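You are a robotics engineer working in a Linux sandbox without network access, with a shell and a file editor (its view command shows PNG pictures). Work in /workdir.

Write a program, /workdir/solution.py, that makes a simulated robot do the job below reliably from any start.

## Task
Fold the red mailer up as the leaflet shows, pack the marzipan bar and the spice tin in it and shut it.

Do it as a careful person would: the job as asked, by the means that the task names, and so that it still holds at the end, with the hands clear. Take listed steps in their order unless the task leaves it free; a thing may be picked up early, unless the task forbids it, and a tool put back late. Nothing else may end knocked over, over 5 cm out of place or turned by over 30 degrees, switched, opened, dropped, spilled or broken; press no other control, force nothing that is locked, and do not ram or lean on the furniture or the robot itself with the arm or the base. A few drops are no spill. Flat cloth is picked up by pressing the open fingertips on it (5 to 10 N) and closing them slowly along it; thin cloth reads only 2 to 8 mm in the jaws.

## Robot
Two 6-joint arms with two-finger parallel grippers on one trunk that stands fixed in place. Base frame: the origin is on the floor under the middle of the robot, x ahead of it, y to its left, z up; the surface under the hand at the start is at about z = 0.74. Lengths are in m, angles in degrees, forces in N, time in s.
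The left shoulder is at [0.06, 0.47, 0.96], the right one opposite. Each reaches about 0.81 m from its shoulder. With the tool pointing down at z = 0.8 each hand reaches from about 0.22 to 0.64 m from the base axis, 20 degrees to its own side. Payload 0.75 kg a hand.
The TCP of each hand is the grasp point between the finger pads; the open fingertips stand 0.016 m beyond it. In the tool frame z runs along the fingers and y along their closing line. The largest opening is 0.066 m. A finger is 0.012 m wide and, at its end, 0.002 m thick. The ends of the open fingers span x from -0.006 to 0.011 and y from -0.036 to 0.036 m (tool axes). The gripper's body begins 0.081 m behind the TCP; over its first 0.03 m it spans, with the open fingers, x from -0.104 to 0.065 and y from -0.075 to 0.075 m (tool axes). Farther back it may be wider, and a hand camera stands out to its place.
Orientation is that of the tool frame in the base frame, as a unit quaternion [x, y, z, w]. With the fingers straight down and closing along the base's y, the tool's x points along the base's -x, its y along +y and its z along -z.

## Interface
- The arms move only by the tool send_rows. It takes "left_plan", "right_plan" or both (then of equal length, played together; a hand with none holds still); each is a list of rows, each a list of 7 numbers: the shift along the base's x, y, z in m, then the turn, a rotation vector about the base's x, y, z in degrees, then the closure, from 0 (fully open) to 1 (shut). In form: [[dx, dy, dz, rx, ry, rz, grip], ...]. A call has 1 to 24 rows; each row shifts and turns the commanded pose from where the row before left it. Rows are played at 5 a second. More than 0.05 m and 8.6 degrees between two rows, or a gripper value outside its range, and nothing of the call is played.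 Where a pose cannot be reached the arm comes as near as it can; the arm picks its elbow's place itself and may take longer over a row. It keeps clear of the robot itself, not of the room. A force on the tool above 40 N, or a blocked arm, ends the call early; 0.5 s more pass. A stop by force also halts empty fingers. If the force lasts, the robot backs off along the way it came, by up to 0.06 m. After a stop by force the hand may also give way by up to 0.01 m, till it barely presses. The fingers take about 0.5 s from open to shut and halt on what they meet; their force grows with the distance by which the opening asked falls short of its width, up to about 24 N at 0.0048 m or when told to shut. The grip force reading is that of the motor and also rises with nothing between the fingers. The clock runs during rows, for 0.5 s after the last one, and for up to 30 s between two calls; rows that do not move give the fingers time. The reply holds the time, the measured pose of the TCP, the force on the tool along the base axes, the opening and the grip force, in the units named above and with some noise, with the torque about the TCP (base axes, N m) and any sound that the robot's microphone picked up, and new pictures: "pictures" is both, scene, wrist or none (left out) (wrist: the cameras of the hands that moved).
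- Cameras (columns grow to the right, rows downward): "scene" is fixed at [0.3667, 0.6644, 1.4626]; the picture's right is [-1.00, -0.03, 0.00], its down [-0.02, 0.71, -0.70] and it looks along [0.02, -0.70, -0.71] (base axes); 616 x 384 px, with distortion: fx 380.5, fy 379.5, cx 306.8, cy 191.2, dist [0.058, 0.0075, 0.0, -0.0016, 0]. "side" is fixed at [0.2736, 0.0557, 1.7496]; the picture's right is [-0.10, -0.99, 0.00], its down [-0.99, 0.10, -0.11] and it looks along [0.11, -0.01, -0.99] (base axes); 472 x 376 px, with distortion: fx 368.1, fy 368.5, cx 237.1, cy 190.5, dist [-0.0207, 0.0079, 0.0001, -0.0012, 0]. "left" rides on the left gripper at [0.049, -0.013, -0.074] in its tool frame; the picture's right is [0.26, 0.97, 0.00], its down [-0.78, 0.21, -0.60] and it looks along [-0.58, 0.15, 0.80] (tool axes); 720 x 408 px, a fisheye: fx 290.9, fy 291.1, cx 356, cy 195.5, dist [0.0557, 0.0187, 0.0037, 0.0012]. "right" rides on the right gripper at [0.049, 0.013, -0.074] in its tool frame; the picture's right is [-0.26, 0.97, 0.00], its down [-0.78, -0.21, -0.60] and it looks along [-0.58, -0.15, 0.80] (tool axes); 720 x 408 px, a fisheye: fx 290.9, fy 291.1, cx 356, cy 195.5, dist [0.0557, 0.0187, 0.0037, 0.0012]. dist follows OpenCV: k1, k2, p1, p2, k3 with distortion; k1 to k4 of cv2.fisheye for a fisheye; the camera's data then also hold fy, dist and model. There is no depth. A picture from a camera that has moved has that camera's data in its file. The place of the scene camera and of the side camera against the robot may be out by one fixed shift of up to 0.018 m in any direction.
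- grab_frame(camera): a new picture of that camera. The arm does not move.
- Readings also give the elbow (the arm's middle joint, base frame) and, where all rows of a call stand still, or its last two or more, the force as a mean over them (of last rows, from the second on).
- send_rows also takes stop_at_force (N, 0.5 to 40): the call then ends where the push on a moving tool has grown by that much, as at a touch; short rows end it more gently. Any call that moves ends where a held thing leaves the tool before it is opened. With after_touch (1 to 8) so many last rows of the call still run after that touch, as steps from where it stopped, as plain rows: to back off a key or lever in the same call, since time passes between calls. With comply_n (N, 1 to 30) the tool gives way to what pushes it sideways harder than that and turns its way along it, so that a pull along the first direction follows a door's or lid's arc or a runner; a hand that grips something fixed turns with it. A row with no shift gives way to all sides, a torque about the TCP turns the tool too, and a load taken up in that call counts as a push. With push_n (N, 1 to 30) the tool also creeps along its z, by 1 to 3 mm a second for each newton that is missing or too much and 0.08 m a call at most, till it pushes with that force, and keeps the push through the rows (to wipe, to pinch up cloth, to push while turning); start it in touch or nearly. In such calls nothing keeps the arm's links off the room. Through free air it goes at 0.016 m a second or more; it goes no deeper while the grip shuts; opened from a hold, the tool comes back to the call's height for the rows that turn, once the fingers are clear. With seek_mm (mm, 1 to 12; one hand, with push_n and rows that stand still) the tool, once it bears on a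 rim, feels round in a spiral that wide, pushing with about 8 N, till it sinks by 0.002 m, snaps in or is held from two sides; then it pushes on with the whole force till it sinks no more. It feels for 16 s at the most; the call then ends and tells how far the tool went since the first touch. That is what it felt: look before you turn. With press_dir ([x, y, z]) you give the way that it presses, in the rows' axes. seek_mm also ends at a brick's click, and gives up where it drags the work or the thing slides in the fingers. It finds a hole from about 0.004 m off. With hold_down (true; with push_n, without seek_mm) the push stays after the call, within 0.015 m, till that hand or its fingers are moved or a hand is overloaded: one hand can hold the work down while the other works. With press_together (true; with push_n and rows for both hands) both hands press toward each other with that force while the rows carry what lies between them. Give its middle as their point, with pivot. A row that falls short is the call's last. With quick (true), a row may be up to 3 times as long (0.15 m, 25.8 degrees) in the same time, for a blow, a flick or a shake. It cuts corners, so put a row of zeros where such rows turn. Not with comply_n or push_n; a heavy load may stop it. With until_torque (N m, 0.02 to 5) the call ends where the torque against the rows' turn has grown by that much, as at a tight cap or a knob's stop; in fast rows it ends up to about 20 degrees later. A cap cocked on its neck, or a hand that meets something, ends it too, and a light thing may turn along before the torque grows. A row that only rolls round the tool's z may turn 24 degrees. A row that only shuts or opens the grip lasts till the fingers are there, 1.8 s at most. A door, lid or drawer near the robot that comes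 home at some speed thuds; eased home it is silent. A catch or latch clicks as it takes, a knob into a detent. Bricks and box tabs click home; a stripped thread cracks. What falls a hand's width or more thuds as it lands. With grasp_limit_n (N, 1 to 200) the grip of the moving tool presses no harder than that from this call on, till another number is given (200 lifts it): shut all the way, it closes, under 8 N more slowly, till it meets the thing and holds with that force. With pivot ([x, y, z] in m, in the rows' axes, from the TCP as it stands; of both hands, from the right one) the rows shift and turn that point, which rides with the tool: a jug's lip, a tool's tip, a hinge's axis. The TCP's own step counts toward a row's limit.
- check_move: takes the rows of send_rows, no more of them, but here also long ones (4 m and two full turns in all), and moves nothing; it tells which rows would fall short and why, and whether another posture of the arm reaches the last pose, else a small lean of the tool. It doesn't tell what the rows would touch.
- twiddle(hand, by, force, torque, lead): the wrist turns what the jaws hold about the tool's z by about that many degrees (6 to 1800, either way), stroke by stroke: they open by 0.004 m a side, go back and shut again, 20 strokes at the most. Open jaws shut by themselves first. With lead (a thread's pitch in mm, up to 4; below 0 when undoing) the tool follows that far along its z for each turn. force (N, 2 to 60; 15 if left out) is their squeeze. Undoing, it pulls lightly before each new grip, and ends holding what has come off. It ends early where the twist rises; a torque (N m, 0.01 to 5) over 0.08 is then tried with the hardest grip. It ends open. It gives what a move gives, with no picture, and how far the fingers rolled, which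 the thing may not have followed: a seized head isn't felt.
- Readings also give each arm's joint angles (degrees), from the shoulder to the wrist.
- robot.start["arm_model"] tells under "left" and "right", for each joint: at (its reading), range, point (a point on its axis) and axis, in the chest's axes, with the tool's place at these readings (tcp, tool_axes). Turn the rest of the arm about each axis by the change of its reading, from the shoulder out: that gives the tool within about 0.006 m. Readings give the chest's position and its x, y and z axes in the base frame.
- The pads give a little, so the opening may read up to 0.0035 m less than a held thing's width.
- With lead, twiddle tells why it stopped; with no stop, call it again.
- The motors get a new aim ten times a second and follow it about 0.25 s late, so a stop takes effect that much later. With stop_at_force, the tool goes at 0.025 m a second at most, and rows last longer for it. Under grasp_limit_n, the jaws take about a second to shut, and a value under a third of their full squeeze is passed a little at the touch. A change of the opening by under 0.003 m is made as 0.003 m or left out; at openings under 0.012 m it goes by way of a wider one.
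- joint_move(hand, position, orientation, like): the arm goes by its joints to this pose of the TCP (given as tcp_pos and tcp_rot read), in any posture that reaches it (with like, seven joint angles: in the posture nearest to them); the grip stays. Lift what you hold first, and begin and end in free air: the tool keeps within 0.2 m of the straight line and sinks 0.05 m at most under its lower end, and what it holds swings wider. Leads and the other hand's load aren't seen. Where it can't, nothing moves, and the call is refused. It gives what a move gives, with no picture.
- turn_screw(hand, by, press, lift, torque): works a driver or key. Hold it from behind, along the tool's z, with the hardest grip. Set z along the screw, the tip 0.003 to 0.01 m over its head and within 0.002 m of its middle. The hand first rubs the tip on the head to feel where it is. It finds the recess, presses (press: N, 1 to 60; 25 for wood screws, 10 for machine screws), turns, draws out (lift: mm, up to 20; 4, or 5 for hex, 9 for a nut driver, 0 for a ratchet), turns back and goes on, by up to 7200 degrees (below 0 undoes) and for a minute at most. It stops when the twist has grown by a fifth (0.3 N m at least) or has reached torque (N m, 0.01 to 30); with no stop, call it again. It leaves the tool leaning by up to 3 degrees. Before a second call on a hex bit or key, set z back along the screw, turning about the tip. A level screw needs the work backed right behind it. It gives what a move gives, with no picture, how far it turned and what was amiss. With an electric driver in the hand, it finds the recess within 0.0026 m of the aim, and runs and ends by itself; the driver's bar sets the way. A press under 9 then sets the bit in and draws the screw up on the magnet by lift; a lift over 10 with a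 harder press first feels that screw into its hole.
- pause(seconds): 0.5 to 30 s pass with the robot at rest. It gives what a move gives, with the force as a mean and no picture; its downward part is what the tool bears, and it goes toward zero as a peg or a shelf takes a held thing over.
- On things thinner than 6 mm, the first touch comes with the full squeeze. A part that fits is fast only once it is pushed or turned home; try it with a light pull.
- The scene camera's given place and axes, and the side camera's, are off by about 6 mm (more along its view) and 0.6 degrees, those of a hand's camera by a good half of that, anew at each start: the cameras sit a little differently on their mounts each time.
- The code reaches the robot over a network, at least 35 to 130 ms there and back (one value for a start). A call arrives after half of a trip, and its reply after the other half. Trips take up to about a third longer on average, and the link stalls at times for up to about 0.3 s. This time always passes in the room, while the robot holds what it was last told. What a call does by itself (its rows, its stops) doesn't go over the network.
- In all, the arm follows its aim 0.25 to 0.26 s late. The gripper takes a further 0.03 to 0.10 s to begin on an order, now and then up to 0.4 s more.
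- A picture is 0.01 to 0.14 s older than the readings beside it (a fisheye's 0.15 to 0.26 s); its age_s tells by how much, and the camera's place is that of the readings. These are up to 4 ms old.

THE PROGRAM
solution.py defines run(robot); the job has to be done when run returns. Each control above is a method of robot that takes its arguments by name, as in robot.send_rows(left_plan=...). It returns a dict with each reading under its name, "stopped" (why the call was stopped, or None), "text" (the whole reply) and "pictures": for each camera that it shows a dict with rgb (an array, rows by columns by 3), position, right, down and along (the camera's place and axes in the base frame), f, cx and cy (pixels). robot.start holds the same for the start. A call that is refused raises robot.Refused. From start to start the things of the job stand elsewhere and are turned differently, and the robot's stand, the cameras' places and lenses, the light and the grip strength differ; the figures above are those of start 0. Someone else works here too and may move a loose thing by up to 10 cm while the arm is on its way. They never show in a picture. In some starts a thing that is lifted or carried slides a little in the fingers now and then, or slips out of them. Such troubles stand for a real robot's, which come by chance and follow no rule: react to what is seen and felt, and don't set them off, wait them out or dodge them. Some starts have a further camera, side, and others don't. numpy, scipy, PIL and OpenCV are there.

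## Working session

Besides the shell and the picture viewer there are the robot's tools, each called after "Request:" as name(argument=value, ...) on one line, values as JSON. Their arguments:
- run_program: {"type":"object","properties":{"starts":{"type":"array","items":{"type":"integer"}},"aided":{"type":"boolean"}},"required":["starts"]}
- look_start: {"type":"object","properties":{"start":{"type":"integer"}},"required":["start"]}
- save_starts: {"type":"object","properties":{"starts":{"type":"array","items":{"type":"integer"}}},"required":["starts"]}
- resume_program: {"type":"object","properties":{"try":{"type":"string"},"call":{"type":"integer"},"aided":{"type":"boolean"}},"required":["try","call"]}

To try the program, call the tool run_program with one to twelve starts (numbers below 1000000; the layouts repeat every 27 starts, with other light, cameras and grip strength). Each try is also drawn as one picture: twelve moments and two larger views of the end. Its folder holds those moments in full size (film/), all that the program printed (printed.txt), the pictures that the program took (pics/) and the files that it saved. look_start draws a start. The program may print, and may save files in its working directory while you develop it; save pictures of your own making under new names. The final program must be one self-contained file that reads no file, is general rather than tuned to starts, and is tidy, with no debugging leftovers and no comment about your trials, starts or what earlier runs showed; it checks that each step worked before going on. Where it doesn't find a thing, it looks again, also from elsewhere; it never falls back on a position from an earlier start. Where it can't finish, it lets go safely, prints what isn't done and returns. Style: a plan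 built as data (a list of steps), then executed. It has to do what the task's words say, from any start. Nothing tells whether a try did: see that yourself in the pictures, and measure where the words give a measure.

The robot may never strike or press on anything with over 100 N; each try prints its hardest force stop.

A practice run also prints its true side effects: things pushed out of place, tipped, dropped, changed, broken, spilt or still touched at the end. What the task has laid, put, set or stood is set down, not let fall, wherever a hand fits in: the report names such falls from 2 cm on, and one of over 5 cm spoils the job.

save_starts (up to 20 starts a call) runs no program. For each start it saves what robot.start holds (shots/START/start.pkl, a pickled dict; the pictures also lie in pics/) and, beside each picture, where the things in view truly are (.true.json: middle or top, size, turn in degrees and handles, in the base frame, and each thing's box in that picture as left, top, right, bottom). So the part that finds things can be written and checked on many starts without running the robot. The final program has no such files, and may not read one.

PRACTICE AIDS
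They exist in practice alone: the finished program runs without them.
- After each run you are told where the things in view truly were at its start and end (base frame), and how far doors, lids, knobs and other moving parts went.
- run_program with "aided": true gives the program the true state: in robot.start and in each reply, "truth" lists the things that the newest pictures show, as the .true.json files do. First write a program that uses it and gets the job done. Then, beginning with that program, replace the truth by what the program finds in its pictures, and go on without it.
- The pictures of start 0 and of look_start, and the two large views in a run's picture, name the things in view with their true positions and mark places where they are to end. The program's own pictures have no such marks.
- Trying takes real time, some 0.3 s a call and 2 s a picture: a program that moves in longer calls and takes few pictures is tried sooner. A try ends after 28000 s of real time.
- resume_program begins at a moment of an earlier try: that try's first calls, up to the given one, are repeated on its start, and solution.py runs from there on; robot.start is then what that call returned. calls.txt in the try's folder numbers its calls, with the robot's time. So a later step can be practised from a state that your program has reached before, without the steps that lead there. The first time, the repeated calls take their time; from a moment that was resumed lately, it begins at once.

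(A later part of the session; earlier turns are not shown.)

```bash
cd /workdir; cat src/g_fold.py
```

```text
# ---------------------------------------------------------------- folding

def open_wing(rig, holder_spot):
    """Lifts the flat left wing by a fingertip's friction on its edge till it stays open; gives the table's height."""
    hinge, width = shift([186, 87, 0]), 52.2

    def at(y, z, force=(0, 0, 0)):
        return rig.aim('left', hinge @ stance([0, y, z], -90, 76, below=33), FULL_OPENING, force)

    def arc(angle, radius, push):
        return at(radius * cos(angle), table + radius * sin(angle), -push * heading(90, -angle))

    def tip():
        return apply(inverse(rig.estimate.box @ hinge) @ rig.tool('left'), LOWER)

    views = approach(rig, {'left': at(width + 8, 50), 'right': above(rig.aim('right', holder_spot))})
    rig.estimate.update(views, (8, 5, 4, 3))
    hold(rig, 'right', rig.aim('right', holder_spot), 12)
    for gap in (3.5, 6.5, 5):
        rig.follow({'left': [at(width + gap + 0.5, 6)]}, pace=10)
        rig.settle(['left'])
        rig.follow({'left': [at(width + gap, 0.5), at(width + gap, 0.5, -3 * Z)]}, pace=3)
        table = tip()[2]
        rig.follow({'left': [at(width, table, (0, -6.5, -1.5))] * 2}, pace=1)
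        radius = tip()[1]
        rig.follow({'left': [arc(angle, radius, 6.5) for angle in np.linspace(0, 48, 8)]})
        out, up = tip()[1:] - [0, table]
        angle = np.arctan2(up, out) / RAD
        rig.follow({'left': [arc(angle * 0.7, radius, 3), arc(angle * 0.6, radius + 10, 0)]})
        if np.hypot(out, up) > width - 7:
            return table
        rig.follow({'left': [at(width + 12, 25)]}, pace=10)
    raise Trouble("the finger slips off the wing's edge")


def behind_back(rig, wall, reach, y, turn, rise):
    """The open left hand with its lower finger behind the back wall or the lid, so far from the floor."""
    up, out = heading(0, -wall), heading(0, 90 - wall)
    away = cos(rise) * (cos(turn) * Y + sin(turn) * out) + sin(rise) * up
    return rig.aim('left', tool_at(on('back', [56.5 + reach, y, 0], {'back': wall}), -away, -up, LOWER), FULL_OPENING)


def raise_back(rig):
    """Gets a finger under the left wing, and with it swings the lid and the back wall up."""
    def low(y, z):
        return rig.aim('left', stance([186, y, table + z], -90, 35, below=33), FULL_OPENING)

    angles, table, spot = rig.estimate.angles, 0.5, resting(-32, 44, -71, 46, -105)
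    if angles['back'] < 10 and angles['left wing'] < 18:
        table = open_wing(rig, resting(175, 45, -60, 55, -65))
        rig.follow({'left': [low(149, 12)]})
        shift_hold(rig, rig.aim('right', spot), 17, 25)
    else:
        approach(rig, {'left': low(170, 40), 'right': above(rig.aim('right', spot))})
        hold(rig, 'right', rig.aim('right', spot), 17)
    rig.follow({'left': [low(149, 8), low(143, 4)]})
    rig.settle(['left'])
    rig.drive({'left': [low(128, 3.5)]}, 4, pace=3)
    way = [behind_back(rig, *key) for key in (
        (3, 125, 112, -35, 0), (8, 110, 84, -32, 0), (20, 88, 80, -25, 5), (45, 80, 80, -10, 12), (70, 78, 80, 3, 18),
        (90, 72, 80, 14, 20), (109, 68, 80, 31, 22))]
    rig.drive({'left': way}, 10, pace=7)
    rig.drive({'left': way[-2:-4:-1]}, 10, pace=10)
    rig.follow({'left': [behind_back(rig, *key) for key in (
        (44, 80, 80, -8, 12), (44, 80, 160, -8, 12), (60, 120, 200, -10, 30))]}, pace=10)
    lift_off(rig, ['right'], 40)


def fold_back(rig):
    """Folds the back wall far over the floor, so that it springs back to about upright."""
    entry = min(44, rig.estimate.angles['back'] - 6)
    spot = rig.aim('right', resting(-38, -10, -5, 46, 66))
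    approach(rig, {'right': moved(spot, 40 * Z), 'left': behind_back(rig, 50, 100, 200, -5, 20)})
    hold(rig, 'right', spot, 17)
    rig.follow({'left': [behind_back(rig, entry, 74, 160, -6, 14), behind_back(rig, entry, 70, 80, -6, 14)]}, pace=10)
    way = [behind_back(rig, *key) for key in (
        (54, 68, 80, -6, 14), (70, 64, 80, 3, 18), (90, 62, 80, 18, 22), (105, 61, 80, 32, 22), (124, 58, 78, 48, 22),
        (135, 56, 76, 60, 20), (143, 55, 76, 66, 15))]
    rig.drive({'left': way[:5]}, 16, pace=7)
    rig.drive({'left': way[3::-1]}, 16, pace=12)
    shift_hold(rig, rig.aim('right', resting(-106, -20, -20, 44, 60)), 14, 12)
    rig.drive({'left': way[1:]}, 8, pace=8)
    overfold(rig, 'left', way[-1], [-4, 0, -9])
    rig.follow({'left': way[4:1:-1]}, pace=12)
    rig.follow({'left': [behind_back(rig, 64, 64, 80, 0, 18), behind_back(rig, 64, 90, 170, 0, 18)]}, pace=10)
    lift_off(rig, ['right'], 40)


def get_under(rig, hand, low, edge, depth, tilt):
    """The other hand tips the mailer back by its lid while a finger goes under a panel that lies flat.

    low(reach, height) is that finger's aim; the panel ends at the reach of its edge."""
    helper, angles = other(hand), rig.estimate.angles
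    give = max(0, angles['back'] - 71) if angles['right outer'] < 60 else 0

    def at_lid(turn, off=0):
        point = on('lid', [195, 25, CARD + off], angles)
        return rig.aim(helper, stance(apply(spin(Y * turn, 57 * X), point), -30, 52, -20))

    turn = tilt + give
    approach(rig, {helper: at_lid(0, 45), hand: low(edge + 20, 35)})
    rig.follow({helper: [at_lid(0, 8), at_lid(0), at_lid(turn / 2), at_lid(turn)],
                hand: [low(edge + 12, 10), low(edge + 8, 4.5)]}, pace=7)
    rig.settle([hand])
    rig.follow({hand: [low(edge - depth * (1 + rig.failures / 4), 3.5)]}, pace=4)
    rig.follow({helper: [at_lid(turn / 2), at_lid(0), at_lid(0, 45)]}, pace=8)
    rig.estimate.expect('back', angles['back'] - give, 3)


def fold_front(rig):
    """Folds the front wall far over the floor with a finger behind it, so that it springs back to about upright."""
    def low(reach, z):
        return rig.aim('right', stance([-56.5 - reach, -18, z], -5, 54, 90, 33), FULL_OPENING)

    def at(wall, reach, dip=52):
        point = on('front', [-56.5 - reach, -18, 0], {'front': wall})
        return rig.aim('right', stance(point, -5, dip, 90, 22), 44)

    wall, spot = rig.estimate.angles['front'], rig.aim('left', resting(28, 77, -85, 42.5, 120))
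    if wall < 25:
        get_under(rig, 'right', low, 60, 22, 11)
        rig.swing({'left': above(spot, 90)})
        hold(rig, 'left', spot, 16)
    else:
        approach(rig, {'left': above(spot, 90), 'right': above(at(wall - 20, 75), 50)})
        hold(rig, 'left', spot, 16)
        rig.follow({'right': [at(wall - 20, 75), at(wall - 20, 50)]})
    way = [at(*key) for key in ((20, 47), (45, 48), (70, 51), (95, 52), (120, 52, 54), (140, 52, 56), (144, 52, 58))
           if key[0] > wall]
    rig.drive({'right': way}, 8, pace=7)
    overfold(rig, 'right', way[-1], [5, 0, -10])
    rig.follow({'right': [at(140, 52, 56), at(120, 52, 54), at(95, 52)]}, pace=12)
    rig.follow({'right': [at(64, 52), moved(at(64, 52), [-20, 0, 50])]}, pace=10)
    release(rig, by=70)


def fold_ear(rig, hand, wall):
    """Folds an ear far in with the shut fingers, so that it springs back to about square."""
    ear, way, angles = f'left {wall} ear', 1 if wall == 'back' else -1, rig.estimate.angles

    def at(angle, turn, lean=0, dip=42, out=38, up=22, off=1.5):
        point = on(ear, [way * (56.5 + up), 95 + out, -off], {wall: angles[wall] + lean, ear: angle})
        return rig.aim(hand, stance(point, -90 + way * turn, dip, 90))

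    angle = min(0, angles[f'{hand} {wall} ear'])
    start = at(angle, angle - 6, out=36, off=32) if wall == 'back' else at(angle, max(angle, -12), out=36, off=24)
    rig.swing({hand: above(start, 60)})
    rig.follow({hand: [start]}, pace=12)
    keys = ((25, -2 - 2 * way, 4), (55, 0, 4), (90, 4, 0), (120, 8, -3), (140, 11, -6), (156, 15, -9), (156, 15, -9))
    rig.drive({hand: [at(*key) for key in keys]}, 8, pace=7)
    rig.call('pause', seconds=6)
    free = at(76, 0, dip=44, up=24)
    rig.follow({hand: [at(*keys[3]), free, beside(rig, hand, free, [0, 30, 40])]}, pace=10)
    rig.estimate.expect(f'{hand} {wall} ear', 96, 5)


def fold_ears(rig, hand):
    spot = rig.aim(other(hand), resting(14, 30, -48, 71, -143))
    approach(rig, {other(hand): above(spot, 90), hand: rig.aim(hand, stance([0, 190, 90], -90, 45, 90))})
    hold(rig, other(hand), spot, 13)
    for wall in ('back', 'front'):
        if rig.estimate.angles[f'{hand} {wall} ear'] < 85:
            fold_ear(rig, hand, wall)
    release(rig)


def under_side(rig, hand, outer, knee, reach, x, dip=43):
    """The shut fingers under a side's inner wall, so far from its crease."""
    return rig.aim(hand, stance(on('left inner', [x, 168 + reach, -1.5], rolled('left', outer, knee)), -90, dip))


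def lift_side(rig, hand):
    """Gets a finger under a flat side and bends it up, so that it stays raised."""
    def low(y, z):
        return rig.aim(hand, stance([-25, y, z], -90, 43))

    get_under(rig, hand, low, 228, 8, 17)
    spot = rig.aim(other(hand), resting(-9, -82, -78, 60, 187))
    rig.swing({other(hand): above(spot, 90)})
    hold(rig, other(hand), spot, 14)
    rig.drive({hand: [under_side(rig, hand, *key) for key in (
        (3, 10, 48, -25), (12, 25, 45, -25), (24, 45, 42, -15), (48, 55, 42, -10))]}, 8, pace=7)
    free = under_side(rig, hand, 12, 16, 46, -15)
    rig.follow({hand: [under_side(rig, hand, 28, 30, 44, -12), free, beside(rig, hand, free, [0, 35, 5]),
                       beside(rig, hand, free, [0, 55, 60])]}, pace=10)
    release(rig, 5, 100)


def bend_knee(rig, hand):
    """Pinches a side's inner wall and bends it over, while the table keeps its outer wall back."""
    def at(outer, knee, opening=0, out=0):
        wall = fold_up(rolled('left', outer, knee))['left inner']
        return rig.aim(hand, wall @ tool_at([-41, 204, CARD / 2], heading(-77, 0)) @ shift(-out * Z), opening)

    start = rig.estimate.angles[hand + ' outer'], bend_of(rig.estimate.angles, hand + ' knee')
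    approach(rig, {hand: at(*start, 50, 60)})
    rig.follow({hand: [at(*start, 50)]}, pace=10)
    rig.settle([hand])
    if rig.grip(hand, 0, grasp_limit_n=200) < 0.5:
        raise Trouble('the fingers have not found the inner wall')
    keys = (8, 40), (5, 55), (3, 70), (3, 85), (3, 100), (3, 112), (3, 119 + 3 * rig.failures)
    rig.drive({hand: [at(*key) for key in keys if key[1] > start[1]]}, 5, pace=4)
    rig.call('pause', seconds=10)
    rig.follow({hand: [at(5, 104), at(8, 87), at(10, 70)]})
    rig.grip(hand, 60)
    rig.follow({hand: [at(10, 70, 60, 60)]}, pace=10)


MIDDLE = resting(9, 30, -42, 65, -135)


def stand_walls(rig):
    """Pushes the back and the front wall upright, so that the ears' top edges lie level for the side to roll over."""
    def at_wing(wall):
        point = on('left wing', [190, 112, -1.5], {'back': wall, 'left wing': angles['right wing']})
        return rig.aim('right', stance(point, -105, 25))

    def at_front(wall):
        return rig.aim('right', stance(on('front', [-108, 55, -1.5], {'front': wall}), -50, 70, -46))

    angles, spot = rig.estimate.angles, rig.aim('left', MIDDLE)
    approach(rig, {'left': above(spot, 90), 'right': rig.aim('right', stance([0, 230, 130], -90, 45))})
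    hold(rig, 'left', spot, 14)
    rig.swing({'right': above(at_wing(60), 50)})
    rig.follow({'right': [*map(at_wing, (60, 75, 85, 91, 80)), above(at_wing(75))]}, pace=8)
    rig.estimate.expect('back', 88, 3)
    rig.swing({'right': rig.aim('right', stance([-40, 170, 130], -60, 55, -70))})
    rig.swing({'right': above(at_front(52), 50)})
    rig.follow({'right': [*map(at_front, (52, 75, 85, 95, 75)), above(at_front(70), 60)]})
    release(rig)


def roll_side(rig, hand):
    """Rolls a side up and over the ears between the two fingers of one hand, and locks it."""
    def straddle(outer, knee, up, reach, off=0):
        angles = rolled('left', outer, knee)
        low, high = on('left outer', [-8, 98.3 + up, -off], angles), on('left inner', [-8, 168 + reach, -0.5], angles)
        low[2] = max(low[2], 3)
        across, middle = unit(low - high), (low + high) / 2
        dip = np.arctan2(across[1], -across[2]) / RAD
        pose = spin(-across * np.interp(dip, (42, 72), (0, 23)), middle) @ stance(middle, -90, dip)
        return rig.aim(hand, pose, min(FULL_OPENING, np.linalg.norm(low - high)))

    spot, start = rig.aim(other(hand), MIDDLE), beside(rig, hand, straddle(26, 110, 60, 43, 16), [0, 72, 0])
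    approach(rig, {other(hand): above(spot, 90), hand: above(start)})
    hold(rig, other(hand), spot, 14)
    rig.follow({hand: [start]}, pace=10)
    rig.settle([hand])
    for key in ((26, 110, 60, 43, 16), (38, 106, 54, 42, 2), (60, 88, 55, 43), (80, 72, 55, 44), (89, 68, 55, 44),
                (90, 95, 50, 45), (90, 120, 35, 45), (90, 145, 24, 45), (90, 165, 19, 45)):
        rig.drive({hand: [straddle(*key)]}, 8, pace=6)
    lift_off(rig, [other(hand)], 10)
    rig.follow({other(hand): [beside(rig, other(hand), above(spot, 90), 30 * Y)]}, pace=15)
    lock_side(rig, hand, straddle(90, 180, 18, 45))


def lock_side(rig, hand, pinch):
    """Pinches a rolled side together and pushes it down till its tabs click into the floor."""
    def at(opening, lean=0, inward=0, push=0):
        turn = spin(rig.estimate.box[:3, 0] * lean * (1 if hand == 'left' else -1), apply(pinch.pose, TIP))
        return moved(beside(rig, hand, Aim(turn @ pinch.pose, opening), [0, -inward, -3]), force=-push * Z)

    clicks = rig.clicks
    for _ in range(3):
        rig.follow({hand: [at(22, 8, 5)] * 2}, pace=3)
        rig.follow({hand: [at(0, 8)] * 3}, grasp_limit_n=200)
        rig.follow({hand: [at(0)] * 2}, pace=3)
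        if rig.width[hand] > 12:
            continue
        rig.follow({hand: [at(7)] * 2})
        for push in (6, 11, 16):
            if rig.clicks == clicks:
                rig.follow({hand: [at(7, push=push)] * 3})
        rig.follow({hand: [at(7)] * 2})
        if rig.clicks > clicks:
            break
    rig.grip(hand, 30)
    rig.follow({hand: [above(at(30), 110)]}, pace=12)
    rig.trail = {hand: [] for hand in HANDS}
    if rig.clicks == clicks:
        raise Trouble("the side's tabs have not clicked home")


def fold_wing(rig, hand):
    """Folds a wing of the lid far in with the shut fingers, so that it springs back to about square."""
    def at(wing, lid, azimuth, off=1.5):
        point = on('left wing', [183.7, 127, -off], {'back': back, 'lid': lid, 'left wing': wing})
        return rig.aim(hand, stance(point, azimuth, 14, 90))

    back, spot = rig.estimate.angles['back'], rig.aim(other(hand), resting(-30, -98, -80, 43, 66, RIM - 0.5))
    start = at(0, -3, -108, 22)
    approach(rig, {other(hand): moved(spot, 60 * Z), hand: moved(above(start), 30 * Z)})
    hold(rig, other(hand), spot, 13)
    rig.follow({hand: [above(start, 50), start]}, pace=12)
    way = [at(*key) for key in ((5, 2, -108), (25, 10, -104), (55, 10, -98), (90, 3, -90), (120, -4, -80),
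                                (140, -7, -74), (156, -7, -70), (156, -7, -70))]
    for aim in way:
        rig.drive({hand: [aim]}, 7, pace=7)
    rig.call('pause', seconds=6)
    rig.follow({hand: [way[4], way[3], at(72, 0, -90), above(at(72, 0, -90), 60)]}, pace=10)
    lift_off(rig, [other(hand)], 50)


WALL_TOP = resting(-25, 95, -90, 47, -90, RIM)


def fold_tuck(rig):
    """Pinches the tuck flap and bends it square, so that it springs back to about half of that."""
    def at(tuck, opening, out=0, lid=0):
        flap = fold_up({'back': angles['back'], 'lid': lid, 'tuck': tuck})['tuck']
        return rig.aim('right', flap @ tool_at([256, 57, CARD / 2], -heading(21, 0), -X) @ shift(-out * Z), opening)

    angles, spot = rig.estimate.angles, rig.aim('left', WALL_TOP)
    approach(rig, {'left': moved(spot, 50 * Z), 'right': at(angles['tuck'], 60, 55, angles['lid'])})
    hold(rig, 'left', spot, 12)
    rig.follow({'right': [at(angles['tuck'], 60, 0, angles['lid'])]}, pace=10)
    rig.settle(['right'])
    rig.grip('right', 0, grasp_limit_n=200)
    rig.follow({'right': [at(tuck, 0) for tuck in (15, 30, 45, 60, 75, 92) if tuck > angles['tuck']]}, pace=5)
    rig.call('pause', seconds=3)
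    rig.follow({'right': [at(70, 0), at(48, 0)]})
    rig.grip('right', 50)
    rig.follow({'right': [at(48, 50, 70)]}, pace=10)
    lift_off(rig, ['left'], 50)


def shut_lid(rig):
    """With one finger on the lid and one on the tuck flap, leads the flap in behind the front wall and presses home."""
    def at(lid, tuck, turn=0, opening=None, off=0):
        state = {'back': angles['back'], 'lid': lid, 'tuck': tuck}
        top, front = on('lid', [202.7, 22, 0], state), on('tuck', [264, 22, 0], state)
        across, lean = apply(spin(Y * turn), unit(top - front)), np.interp(lid, (0, 55), (62, 56))
        into = np.cross(across, Y) * -np.sign(across[0])
        opening = opening or np.linalg.norm(top - front)
        pose = tool_at(top - across * opening / 2 - into * (off + 5 * sin(lean)), into * cos(lean) - Y * sin(lean),
                       -Y * cos(lean) - into * sin(lean))
        return rig.aim('right', pose, min(FULL_OPENING, opening))

    angles, spot = rig.estimate.angles, rig.aim('left', WALL_TOP)
    lid, tuck = angles['lid'], angles['tuck']
    approach(rig, {'left': moved(spot, 50 * Z), 'right': above(at(lid, tuck, 0, FULL_OPENING, 8), 75)})
    hold(rig, 'left', spot, 12)
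    rig.follow({'right': [at(lid, tuck, 0, FULL_OPENING, 6)]}, pace=10)
    rig.settle(['right'])
    bent = 116 + 3 * rig.failures
    for key in zip(np.linspace(lid, min(lid + 18, 57), 6)[1:], np.linspace(tuck, bent, 6)[1:]):
        rig.drive({'right': [at(*key)]}, 4, pace=4)
    rig.drive({'right': [at(angle, bent) for angle in (30, 40, 50, 58, 64) if angle > key[0]]}, 3, pace=5)
    rig.drive({'right': [at(69, 113, 6), at(73, 108, 28), at(74, 106, 32, FULL_OPENING)]}, 3, pace=4)
    rig.drive({'right': [at(80, 98, 34, FULL_OPENING), at(90, 90, 36, FULL_OPENING)]}, 8, pace=4)
    shut = rig.aimed('right')
    rig.follow({'right': [moved(shut, force=-8 * Z)] * 2})
    rig.call('pause', seconds=8)
    rig.follow({'right': [shut, moved(shut, 60 * Z)]}, pace=8)
    lift_off(rig, ['left'], 60)
```

```bash
cd /workdir; cat src/f_work.py src/e_rig.py
```

```text
# ---------------------------------------------------------------- working on the mailer
# Poses and forces are written for the left hand and the left side, in the mailer's axes.

LOWER = np.array([4.0, FULL_OPENING / 2, 16])  # the tip of the open hand's lower finger


def stance(point, azimuth, dip, roll=-90, below=0):
    """The tool's pose by its fingers' heading; at roll 0 its camera is underneath, at -90 to its right.

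    The point lies so far from the fingertips' middle toward the lower finger."""
    along = heading(azimuth, dip)
    camera_side = apply(spin(along * roll), heading(azimuth, dip + 90))
    return tool_at(point, along, camera_side, TIP - Y * below * np.sign(roll))


def resting(x, y, azimuth, dip, roll, height=CARD):
    """The pose of the shut fingers standing on a level face."""
    pose = stance([x, y, height], azimuth, dip, roll)
    return shift(Z * (height - apply(pose, FINGER_END[1:3])[:, 2].min())) @ pose


def on(panel, point, angles):
    """Where a point of the flat blank gets to at these crease angles."""
    return apply(fold_up(angles)[panel], point)


def moved(aim, by=(0, 0, 0), force=(0, 0, 0)):
    return Aim(shift(by) @ aim.pose, aim.opening, force)


def above(aim, by=70):
    """The aim drawn back along its fingers."""
    return moved(aim, 12 * Z - by * aim.pose[:3, 2])


def beside(rig, hand, aim, by):
    """The aim shifted in the mailer's axes; y is toward the hand's own side."""
    return moved(aim, rig.aim(hand, np.eye(4), force=by).force)


def confirm(rig, hands):
    """Makes sure, by pictures from these hands, that the mailer is still where it was."""
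    views = [rig.look(hand) for hand in hands]
    borne, gainsaid = rig.estimate.agreement(views, 12, carried_by('lid'))
    if gainsaid > max(25, borne):
        raise Trouble('the mailer is not where it was')
    return views


def approach(rig, aims):
    rig.swing(aims)
    return confirm(rig, aims)


def press_down(rig, spots, force):
    rig.follow({hand: [moved(spot, 10 * Z), moved(spot, 4 * Z)]
                + [moved(spot, force=-force * share * Z) for share in (0, 0.3, 0.55, 0.8, 1)]
                for hand, spot in spots.items()}, pace=8)
    if any(abs(rig.miss(hand)[2]) > 9 for hand in spots):
        raise Trouble('a finger has not come down on the spot to be held')


def hold(rig, hand, spot, force):
    press_down(rig, {hand: spot}, force)
    rig.holder = hand


def lift_off(rig, hands, rise):
    rig.holder = None
    rig.follow({hand: [moved(rig.aimed(hand)), moved(rig.aimed(hand), rise * Z)] for hand in hands}, pace=10)


def shift_hold(rig, spot, force, rise, pace=15):
    hand = rig.holder
    lift_off(rig, [hand], rise)
    rig.follow({hand: [moved(spot, rise * Z)]}, pace=pace)
    hold(rig, hand, spot, force)


def release(rig, rise=10, by=90):
    """The holder lets go, and draws back along its fingers."""
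    hand = rig.holder
    spot = rig.aimed(hand)
    lift_off(rig, [hand], rise)
    rig.follow({hand: [above(spot, by)]}, pace=15)


def overfold(rig, hand, aim, force):
    """Keeps a wall pressed past its place till its crease has taken a set."""
    for share in (0.6, 1):
        rig.follow({hand: [moved(aim, force=share * rig.estimate.box[:3, :3] @ force)] * 2})
    rig.call('pause', seconds=12)


def withdraw(rig):
    """Takes both hands out of the work, the holder last."""
    for hand in sorted(HANDS, key=lambda hand: hand == rig.holder):
        if hand == rig.holder:
            rig.holder = None
        for _ in range(3):
            with suppress(Trouble):
                rig.retrace(hand)
                break
    rig.holder = None


def handle(estimate, hand):
    """Where a hand presses on the mailer to slide it."""
    angles, turn = estimate.angles, estimate.place[2] * (1 if hand == 'left' else -1)
    if angles['back'] < 20:
        return resting(*((175, 70) if turn > 0 else (20, 130)), -90 - turn, 55, -90)
    if angles[hand + ' outer'] > 70:
        return resting(0, 95, -90, 47, -90, RIM)
    if angles[hand + ' top'] > 10:
        return resting(-12, 36, -80, 83, 100)
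    return resting(-28, 130, -90, 55, -110) if angles['front'] < 40 else resting(0, 132, -90, 55, 120)


def drag(rig, place):
    """Slides the mailer to this x, y and yaw under the fingertips of both hands."""
    start = rig.estimate.place
    spots = {hand: rig.aim(hand, handle(rig.estimate, hand)) for hand in HANDS}
    approach(rig, {hand: moved(spot, 40 * Z) for hand, spot in spots.items()})
    press_down(rig, spots, 8)

    def slid(spot, share):
        tip = apply(spot.pose, TIP)
        motion = standing(*start + (place - start) * share**np.array([0.7, 0.7, 1])) @ inverse(standing(*start))
        return moved(spot, apply(motion, tip) - tip, -8 * Z)

    ways = {hand: [slid(spot, share) for share in (0.25, 0.5, 0.75, 1, 1, 1, 1)] for hand, spot in spots.items()}
    rig.load = {hand: 4 * unit((ways[hand][0].pose - spots[hand].pose)[:3, 3]) for hand in HANDS}
    rig.drive(ways, 8, pace=6)
    rig.estimate.put(place, 8, 3)
    lift_off(rig, HANDS, 40)


OVERHEAD = stance([-5, 165, 190], -84, 30, 180)
PROFILE = stance([5, 280, 110], -75, 22, 90)
HIGH = stance([0, 200, 330], -85, 15, 180)
ASIDE = stance([-60, 170, 190], -65, 35, 180)


def look_from(rig, *lookouts):
    """Pictures from both hands; they keep their distance from the deck and the easel wherever the mailer is."""
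    frame, views = standing(*np.clip(rig.estimate.place, [335, -70, -16], [480, 70, 16])), []
    for lookout in lookouts:
        rig.swing({hand: aim_in(frame, hand, lookout, FULL_OPENING) for hand in HANDS})
        views += [rig.look(hand) for hand in HANDS]
    return views


def explain(views, creases, guesses):
    """The first estimate that fits the pictures: near each guess, then farther off with every bent crease sought."""
    bent = [crease for crease in CREASES if (crease in guesses[0].handled or crease in creases)
            and not crease.endswith(('top', 'inner'))]
    searches = [(guess, creases, [guess.place]) for guess in guesses]
    for guess, sought, starts in searches + [(guess, bent, places_around(guess.place)) for guess in guesses]:
        found = fitted(guess, views, sought, starts)
        if fits(found, views):
            return found
    return None


def survey(rig, creases, guesses, doubtful=lambda angles: False):
    """Finds where the mailer stands and how these creases stand; a doubtful finding is checked from other sides."""
    views = []
    for round_, lookouts in enumerate(((OVERHEAD, PROFILE), (HIGH, ASIDE), (OVERHEAD, PROFILE))):
        views = views[-4:] + look_from(rig, *lookouts)
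        found = explain(views, creases, guesses)
        if found:
            rig.estimate = found
            if round_ or not doubtful(found.angles):
                return
    raise Trouble('the mailer cannot be made out')


def bring(rig, place):
    """Drags the mailer till it stands near this x, y and yaw."""
    for attempt in range(5):
        off = rig.estimate.place - place
        if abs(off[0]) < 11 and abs(off[1]) < 14 and abs(off[2]) < 4.5:
            return
        before = deepcopy(rig.estimate)
        drag(rig, place)
        survey(rig, ['back'] if 'back' in before.handled else [], [rig.estimate, before])
    raise Trouble('the mailer does not slide to its place')


CALIBRATION = [tool_at(point, heading(azimuth, dip), camera_side) for point, azimuth, dip, camera_side in (
    ((270, 130, 900), -60, 80, (-1, 0, 0)), ((300, 170, 830), -90, 35, (-1, 0, 0)),
    ((350, 150, 830), -150, 70, (-0.3, 1, 0)), ((350, 130, 830), -10, 70, (-1, -0.5, 0)))]


def calibrate(rig):
    """Finds the flat blank, and from its outline how far the arms and their cameras are off their readings."""
    rig.estimate.put([330, 0, 0], 15, 5)
    estimate, views = deepcopy(rig.estimate), []
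    for pose in CALIBRATION:
        rig.swing({hand: aim_in(np.eye(4), hand, pose, FULL_OPENING) for hand in HANDS})
        views += [rig.look(hand) for hand in HANDS]
    for hand, mount in estimate.mounts.items():
        moves = [find_mount(view, mount) for view in views if view.hand == hand]
        estimate.mounts[hand] = shift(np.median(moves, 0)) @ mount
    views = [View(view.hand, view.picture, view.q, view.opening, estimate.mounts[view.hand]) for view in views]
    estimate = calibrated(estimate, views)
    if not all(fits(estimate, [view for view in views if view.hand == hand]) for hand in HANDS):
        raise Trouble('the pictures do not agree on where the blank lies')
    rig.estimate = estimate


# ---------------------------------------------------------------- moving

FULL_OPENING = 66.0
STIFFNESS = np.array([1.3, 4.3, 3.8, 1.1, 1.0, 0.15])  # N m a degree
SHOULDER_END = 80.8
DECK = np.array([203.0, 0, 832])  # the upper front edge of what the arms stand on
BOWS = sorted((np.array([6 * aside, -7 * up - 4 * near, 2 * up + 9 * near, 0, 0, 0]) for aside in range(-3, 4)
               for up in range(5) for near in range(3)), key=np.linalg.norm)  # ways round what lies between two poses
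MIRROR = np.diag([1.0, -1, 1, 1])


class Trouble(Exception):
    """A step cannot go on as planned."""


class Slip(Trouble):
    """A move has ended because the fingers have lost their touch with what was between them."""


class Aim:
    """A true pose of the tool, with the opening of its fingers and the force that it is to press with."""

    def __init__(self, pose, opening, force=(0, 0, 0)):
        self.pose, self.opening, self.force = pose, opening, np.array(force, float)


def aim_in(frame, hand, pose, opening=0, force=(0, 0, 0)):
    """The aim for a pose and a force that are written for the left hand; the right one takes their mirror image."""
    if hand == 'right':
        pose, force = MIRROR @ pose @ MIRROR, MIRROR[:3, :3] @ force
    return Aim(frame @ pose, opening, frame[:3, :3] @ force)


def other(hand):
    return HANDS[1 - HANDS.index(hand)]


def heading(azimuth, dip):
    return np.array([cos(dip) * cos(azimuth), cos(dip) * sin(azimuth), -sin(dip)])


def tool_at(point, along, camera_side=-X, part=TIP):
    """The tool's pose with this part of it at a point, its fingers along one way and its camera toward another."""
    along = unit(along)
    across = unit(np.cross(along, camera_side))
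    pose = np.eye(4)
    pose[:3, :3] = np.c_[np.cross(across, along), across, along]
    pose[:3, 3] = point - pose[:3, :3] @ part
    return pose


def friction_band(hand, q):
    """For waist, shoulder and elbow: by how much each sags under the arm's weight, and trails a moving command."""
    pose, axes, points = forward(hand, q)
    reach = np.linalg.norm((np.vstack([points[2:4], apply(pose, -110 * Z)]) - points[0])[:, :2], axis=1) / 100
    shoulder, elbow = reach @ [0.86, 0.36, 0.88], reach @ [-1.24, 0.36, 0.88]
    return np.array([0, 0.15 * shoulder, 0.11 * elbow]), np.array([0.14, 0.28 + 0.065 * shoulder, 0.39])


def tip_rates(hand, q):
    """How the fingertips move for a degree of each joint."""
    pose, axes, points = forward(hand, q)
    return np.cross(axes, apply(pose, TIP) - points).T * RAD


def hand_balls(pose, opening):
    """The centres and radii of balls that cover a hand."""
    balls = [(0, y, -100, 38) for y in (-52, 0, 52)] + [(48, 0, -87, 34), (-75, 0, -112, 43), (0, 0, -175, 52)]
    balls += [(x, side * (opening / 2 + y), z, radius) for side in (1, -1)
              for x, y, z, radius in ((3, 2, 10, 8), (1, 6, -10, 14), (0, 11, -32, 22), (-2, 15, -60, 30))]
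    balls = np.array(balls)
    return apply(pose, balls[:, :3]), balls[:, 3]


def room_around(balls, others, panels):
    """A hand's distance from the table and what lies on it, the robot's deck, the easel, the other hand, the mailer."""
    (centres, radii), (x, _, z) = balls, balls[0].T
    return np.array([(gap - radii).min() for gap in (
        z - TABLE - 20, np.maximum(x - DECK[0], z - DECK[2]), EASEL + 0.3 * (z - TABLE) - x,
        (np.linalg.norm(centres[:, None] - others[0], axis=2) - others[1]).min(1),
        (panels[0] @ centres.T - panels[1][..., None]).max(1).min(0))])


class Rig:
    """Moves the arms along true poses, making up for the joints' friction and give."""

    def __init__(self, robot):
        self.robot, self.clicks, self.failures = robot, 0, 0
        self.estimate = Estimate({hand: inverse(read_pose(robot.start, hand))
                                  @ camera_pose(robot.start['pictures'][hand]) for hand in HANDS})
        self.bias, self.trail = {hand: np.zeros(3) for hand in HANDS}, {hand: [] for hand in HANDS}
        self.sent, self.trend = {}, {}
        self.take(robot.start)
        self.opening = dict(self.width)
        self.start_anew()
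        self.relax()

    def take(self, reply):
        self.reply = reply
        self.clicks += reply.get('heard', '').count('click')
        self.q = {hand: backward(hand, read_pose(reply, hand)) for hand in HANDS}
        self.width = {hand: reply[hand + '_gripper_width'] * 1000 for hand in HANDS}

    def start_anew(self):
        """Takes the command that keeps the hands where they are as the last one."""
        self.astray = set(HANDS)
        for hand, q in self.q.items():
            self.sent[hand] = forward(hand, q - np.r_[friction_band(hand, q)[0], 0, 0, 0])[0]
            self.trend[hand] = np.zeros(3)

    def relax(self):
        """The hands give up their aims, and press on nothing."""
        self.holder, self.goal = None, dict(self.q)
        self.force, self.load = ({hand: np.zeros(3) for hand in HANDS} for _ in range(2))

    def call(self, control, **arguments):
        """Uses one of the robot's controls that move it or let time pass."""
        try:
            self.take(getattr(self.robot, control)(**arguments))
            self.astray |= {hand for hand in HANDS if hand + ' hand out of reach' in self.reply['text']}
            cause = self.reply['stopped']
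        except self.robot.Refused as refusal:
            cause = str(refusal)
        if cause:
            self.start_anew()
            if 'left the tool' in cause:
                raise Slip('the fingers have lost their hold')
            self.relax()
            raise Trouble(f'a move was cut short ({cause})')

    def aim(self, hand, pose, opening=0, force=(0, 0, 0)):
        return aim_in(self.estimate.box, hand, pose, opening, force)

    def tool(self, hand):
        return self.estimate.tool(hand, self.q[hand])

    def aimed(self, hand):
        return Aim(self.estimate.tool(hand, self.goal[hand]), self.opening[hand], self.force[hand])

    def miss(self, hand):
        """How far the fingertips are from their aim."""
        return apply(self.tool(hand), TIP) - apply(self.aimed(hand).pose, TIP)

    def joint_miss(self, hand):
        return np.linalg.solve(tip_rates(hand, self.goal[hand])[:, :3], self.miss(hand))

    def rows(self, hand, stations):
        """Rows that lead the joints through these stations, each with readings, opening and force."""
        rows, place = [], self.goal[hand][:3] + self.joint_miss(hand) * (not self.force[hand].any())
        for q, opening, force in stations:
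            moving = abs(q[:3] - place) > 0.04
            self.trend[hand][moving] = np.sign(q[:3] - place)[moving]
            place[moving] = q[:3][moving]
            sag, trail = friction_band(hand, q)
            command = q + (force + self.load[hand]) @ tip_rates(hand, q) / RAD / 1000 / STIFFNESS
            command[:3] += self.trend[hand] * trail - sag + self.bias[hand]
            command[1] = min(command[1], SHOULDER_END)
            pose = forward(hand, command)[0]
            rows.append([*(pose[:3, 3] - self.sent[hand][:3, 3]) / 1000,
                         *rotation_vector(pose @ inverse(self.sent[hand])), 1 - opening / FULL_OPENING])
            self.sent[hand], self.goal[hand], self.opening[hand], self.force[hand] = pose, q, opening, force
        return np.array(rows)

    def send(self, stations, **options):
        """Plays the stations; a holder stays where it presses and bears the other hand's sideways push."""
        holder = self.holder
        if holder and holder not in stations:
            stations[holder] = [(self.goal[holder], self.opening[holder],
                                 self.force[holder] * Z - (force + self.load[other(holder)]) * [1, 1, 0])
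                                for _, _, force in stations[other(holder)]]
        count = max(map(len, stations.values()))
        rows = {hand: self.rows(hand, own + own[-1:] * (count - len(own))) for hand, own in stations.items()}
        parts = np.ceil(np.max([np.linalg.norm(own[:, span], axis=1) / most + 1e-9 for own in rows.values()
                                for span, most in ((slice(3), 0.048), (slice(3, 6), 8.3))], 0)).astype(int)
        for own in rows.values():
            own[:, :6] /= parts[:, None]
            own[:, 6] = np.clip(own[:, 6], 0, 1)
        rows = {hand: np.repeat(own, parts, 0).tolist() for hand, own in rows.items()}
        for first in range(0, parts.sum(), 24):
            plans = {hand + '_plan': own[first:first + 24] for hand, own in rows.items()}
            self.call('send_rows', **plans, **options)

    def stations(self, paths, pace):
        """The stations that lead each hand's fingertips straight from aim to aim, by so many mm a row."""
        count = max(map(len, paths.values()))
        paths = {hand: [self.aimed(hand), *own, *own[-1:] * (count - len(own))] for hand, own in paths.items()}
        stations = {hand: [] for hand in paths}
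        for leg in range(count):
            ends = {hand: [aim.pose @ shift(TIP) for aim in own[leg:leg + 2]] for hand, own in paths.items()}
            steps = max(max(np.linalg.norm((b - a)[:3, 3]) / pace, np.linalg.norm(rotation_vector(b @ inverse(a)))
                            / min(pace, 6)) for a, b in ends.values())
            for share in np.linspace(0, 1, int(steps) + 2)[1:]:
                for hand, own in paths.items():
                    a, b = own[leg:leg + 2]
                    stations[hand].append((self.estimate.joints(hand, blend(*ends[hand], share) @ shift(-TIP)),
                                           a.opening + (b.opening - a.opening) * share,
                                           a.force + (b.force - a.force) * share))
        for hand, own in stations.items():
            self.trail[hand] += [(q, opening) for q, opening, _ in own]
        return stations

    def follow(self, paths, pace=6.0, **options):
        """Moves softly: a hand gives way to what it meets."""
        for hand in paths:
            self.force[hand], self.load[hand] = self.force[hand] + self.load[hand], np.zeros(3)
        self.send(self.stations(paths, pace), **options)

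    def drive(self, paths, limit, pace=5.0, rows=3):
        """Moves firmly: every few rows each hand takes up, with up to so many N, the load that holds it back."""
        stations = self.stations(paths, pace)
        for first in range(0, max(map(len, stations.values())), rows):
            try:
                self.send({hand: own[first:first + rows] for hand, own in stations.items()})
            except Slip:
                continue
            for hand in paths:
                rates, pressing = tip_rates(hand, self.goal[hand]), unit(self.force[hand])
                across = np.eye(3) - np.outer(pressing, pressing)
                give = rates / STIFFNESS @ rates.T / RAD / 1000
                load = self.load[hand] - 0.8 * across @ np.linalg.solve(give, across @ self.miss(hand))
                self.load[hand] = load * min(1, limit / (np.linalg.norm(load) + 1e-9))

    def routes(self, aims):
        """For each hand the joint angles along its way to its aim, bowed as little as keeps it clear of everything."""
        shares = np.linspace(0, 1, 17)
        ways = {hand: np.linspace(self.q[hand], self.estimate.joints(hand, aims[hand].pose) if hand in aims
                                  else self.q[hand], len(shares)) for hand in HANDS}
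        panels = solids(self.estimate.placed())

        def balls(hand, way):
            ends = self.opening[hand], aims[hand].opening if hand in aims else self.opening[hand]
            return [hand_balls(self.estimate.tool(hand, q), max(ends[1], opening))
                    for q, opening in zip(way, np.interp(shares, (0, 0.4), ends))]

        for hand in aims:
            others, tried = balls(other(hand), ways[other(hand)]), []
            for bow in BOWS:
                way = ways[hand] + sin(shares * 180)[:, None].clip(0)**0.7 * bow
                room = np.array([room_around(*pair, panels) for pair in zip(balls(hand, way), others)])
                wanted = np.minimum(room[0] + 60 * shares[:, None], room[-1] + 60 * shares[::-1, None]).clip(None, 20)
                tried.append(((wanted - room).max(), len(tried), way))
                if tried[-1][0] < 2:
                    break
            ways[hand] = min(tried)[2]
        return {hand: ways[hand] for hand in aims}

    def swing(self, aims):
        """Takes each hand to its aim by its joints, through free air."""
        ways = self.routes(aims)
        legs = np.max([(abs(np.diff(way, axis=0)) / [3.5, 3.5, 4.5, 9, 7, 10]).max(1) for way in ways.values()], 0)
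        clock = np.r_[0, np.cumsum(legs + 1e-6)]
        shares = np.linspace(0, 1, int(clock[-1]) + 3)[1:]
        times = np.r_[(shares + (1 - cos(shares * 180)) / 2) / 2, 1, 1] * clock[-1]
        self.load.update({hand: np.zeros(3) for hand in aims})
        self.send({hand: [(np.array([np.interp(time, clock, joint) for joint in way.T]), aims[hand].opening, 0 * Z)
                          for time in times] for hand, way in ways.items()})
        for hand in aims:
            self.trail[hand] = [(self.goal[hand], self.opening[hand])]
            if hand in self.astray or abs(self.q[hand] - self.goal[hand]).max() > 2.5:
                self.renew(hand)
        self.learn(aims, 0.3)

    def renew(self, hand):
        """Gives a free hand its whole pose anew: rows only add to the last command, which a stop may have changed."""
        pose = self.sent[hand]
        self.call('joint_move', hand=hand, position=(pose[:3, 3] / 1000).tolist(),
                  orientation=Rotation.from_matrix(pose[:3, :3]).as_quat().tolist(),
                  like=list(self.reply[hand + '_joint angles']))
        self.astray.discard(hand)

    def retrace(self, hand):
        """Takes a hand back the way that it came since its last swing, leaving out any loops."""
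        trail, way = self.trail[hand], [(self.q[hand], self.opening[hand])]
        while trail:
            gaps = np.array([abs(q - way[-1][0]).max() + abs(opening - way[-1][1]) / 8 for q, opening in trail])
            index = np.argmax(gaps < gaps.min() + 0.5)
            way, trail = way + [trail[index]], trail[:index]
        self.load[hand] = np.zeros(3)
        if way[1:]:
            self.send({hand: [(q, opening, 0 * Z) for q, opening in way[1:]]})
        self.trail[hand] = []

    def learn(self, hands, gain):
        """Corrects the later commands by what these free hands have missed their aims by."""
        for hand in hands:
            self.bias[hand] = np.clip(self.bias[hand] - gain * self.joint_miss(hand), -0.8, 0.8)

    def settle(self, hands, within=1.0):
        """Corrects free hands till their fingertips are where they were aimed."""
        for _ in range(3):
            off = [hand for hand in hands if np.linalg.norm(self.miss(hand)) > within]
            if not off:
                return
            self.learn(off, 0.7)
            self.send({hand: [(self.goal[hand], self.opening[hand], np.zeros(3))] * 2 for hand in off})

    def grip(self, hand, opening, **options):
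        """Moves the fingers alone, and waits for them."""
        self.opening[hand] = opening
        self.trail[hand] += [(self.goal[hand], opening)]
        self.call('send_rows', **{hand + '_plan': [[0] * 6 + [1 - opening / FULL_OPENING]] * 2}, **options)
        return self.width[hand]

    def look(self, hand):
        picture = self.robot.grab_frame(camera=hand)['pictures'][hand]
        return View(hand, picture, self.q[hand], self.width[hand], self.estimate.mounts[hand])
```

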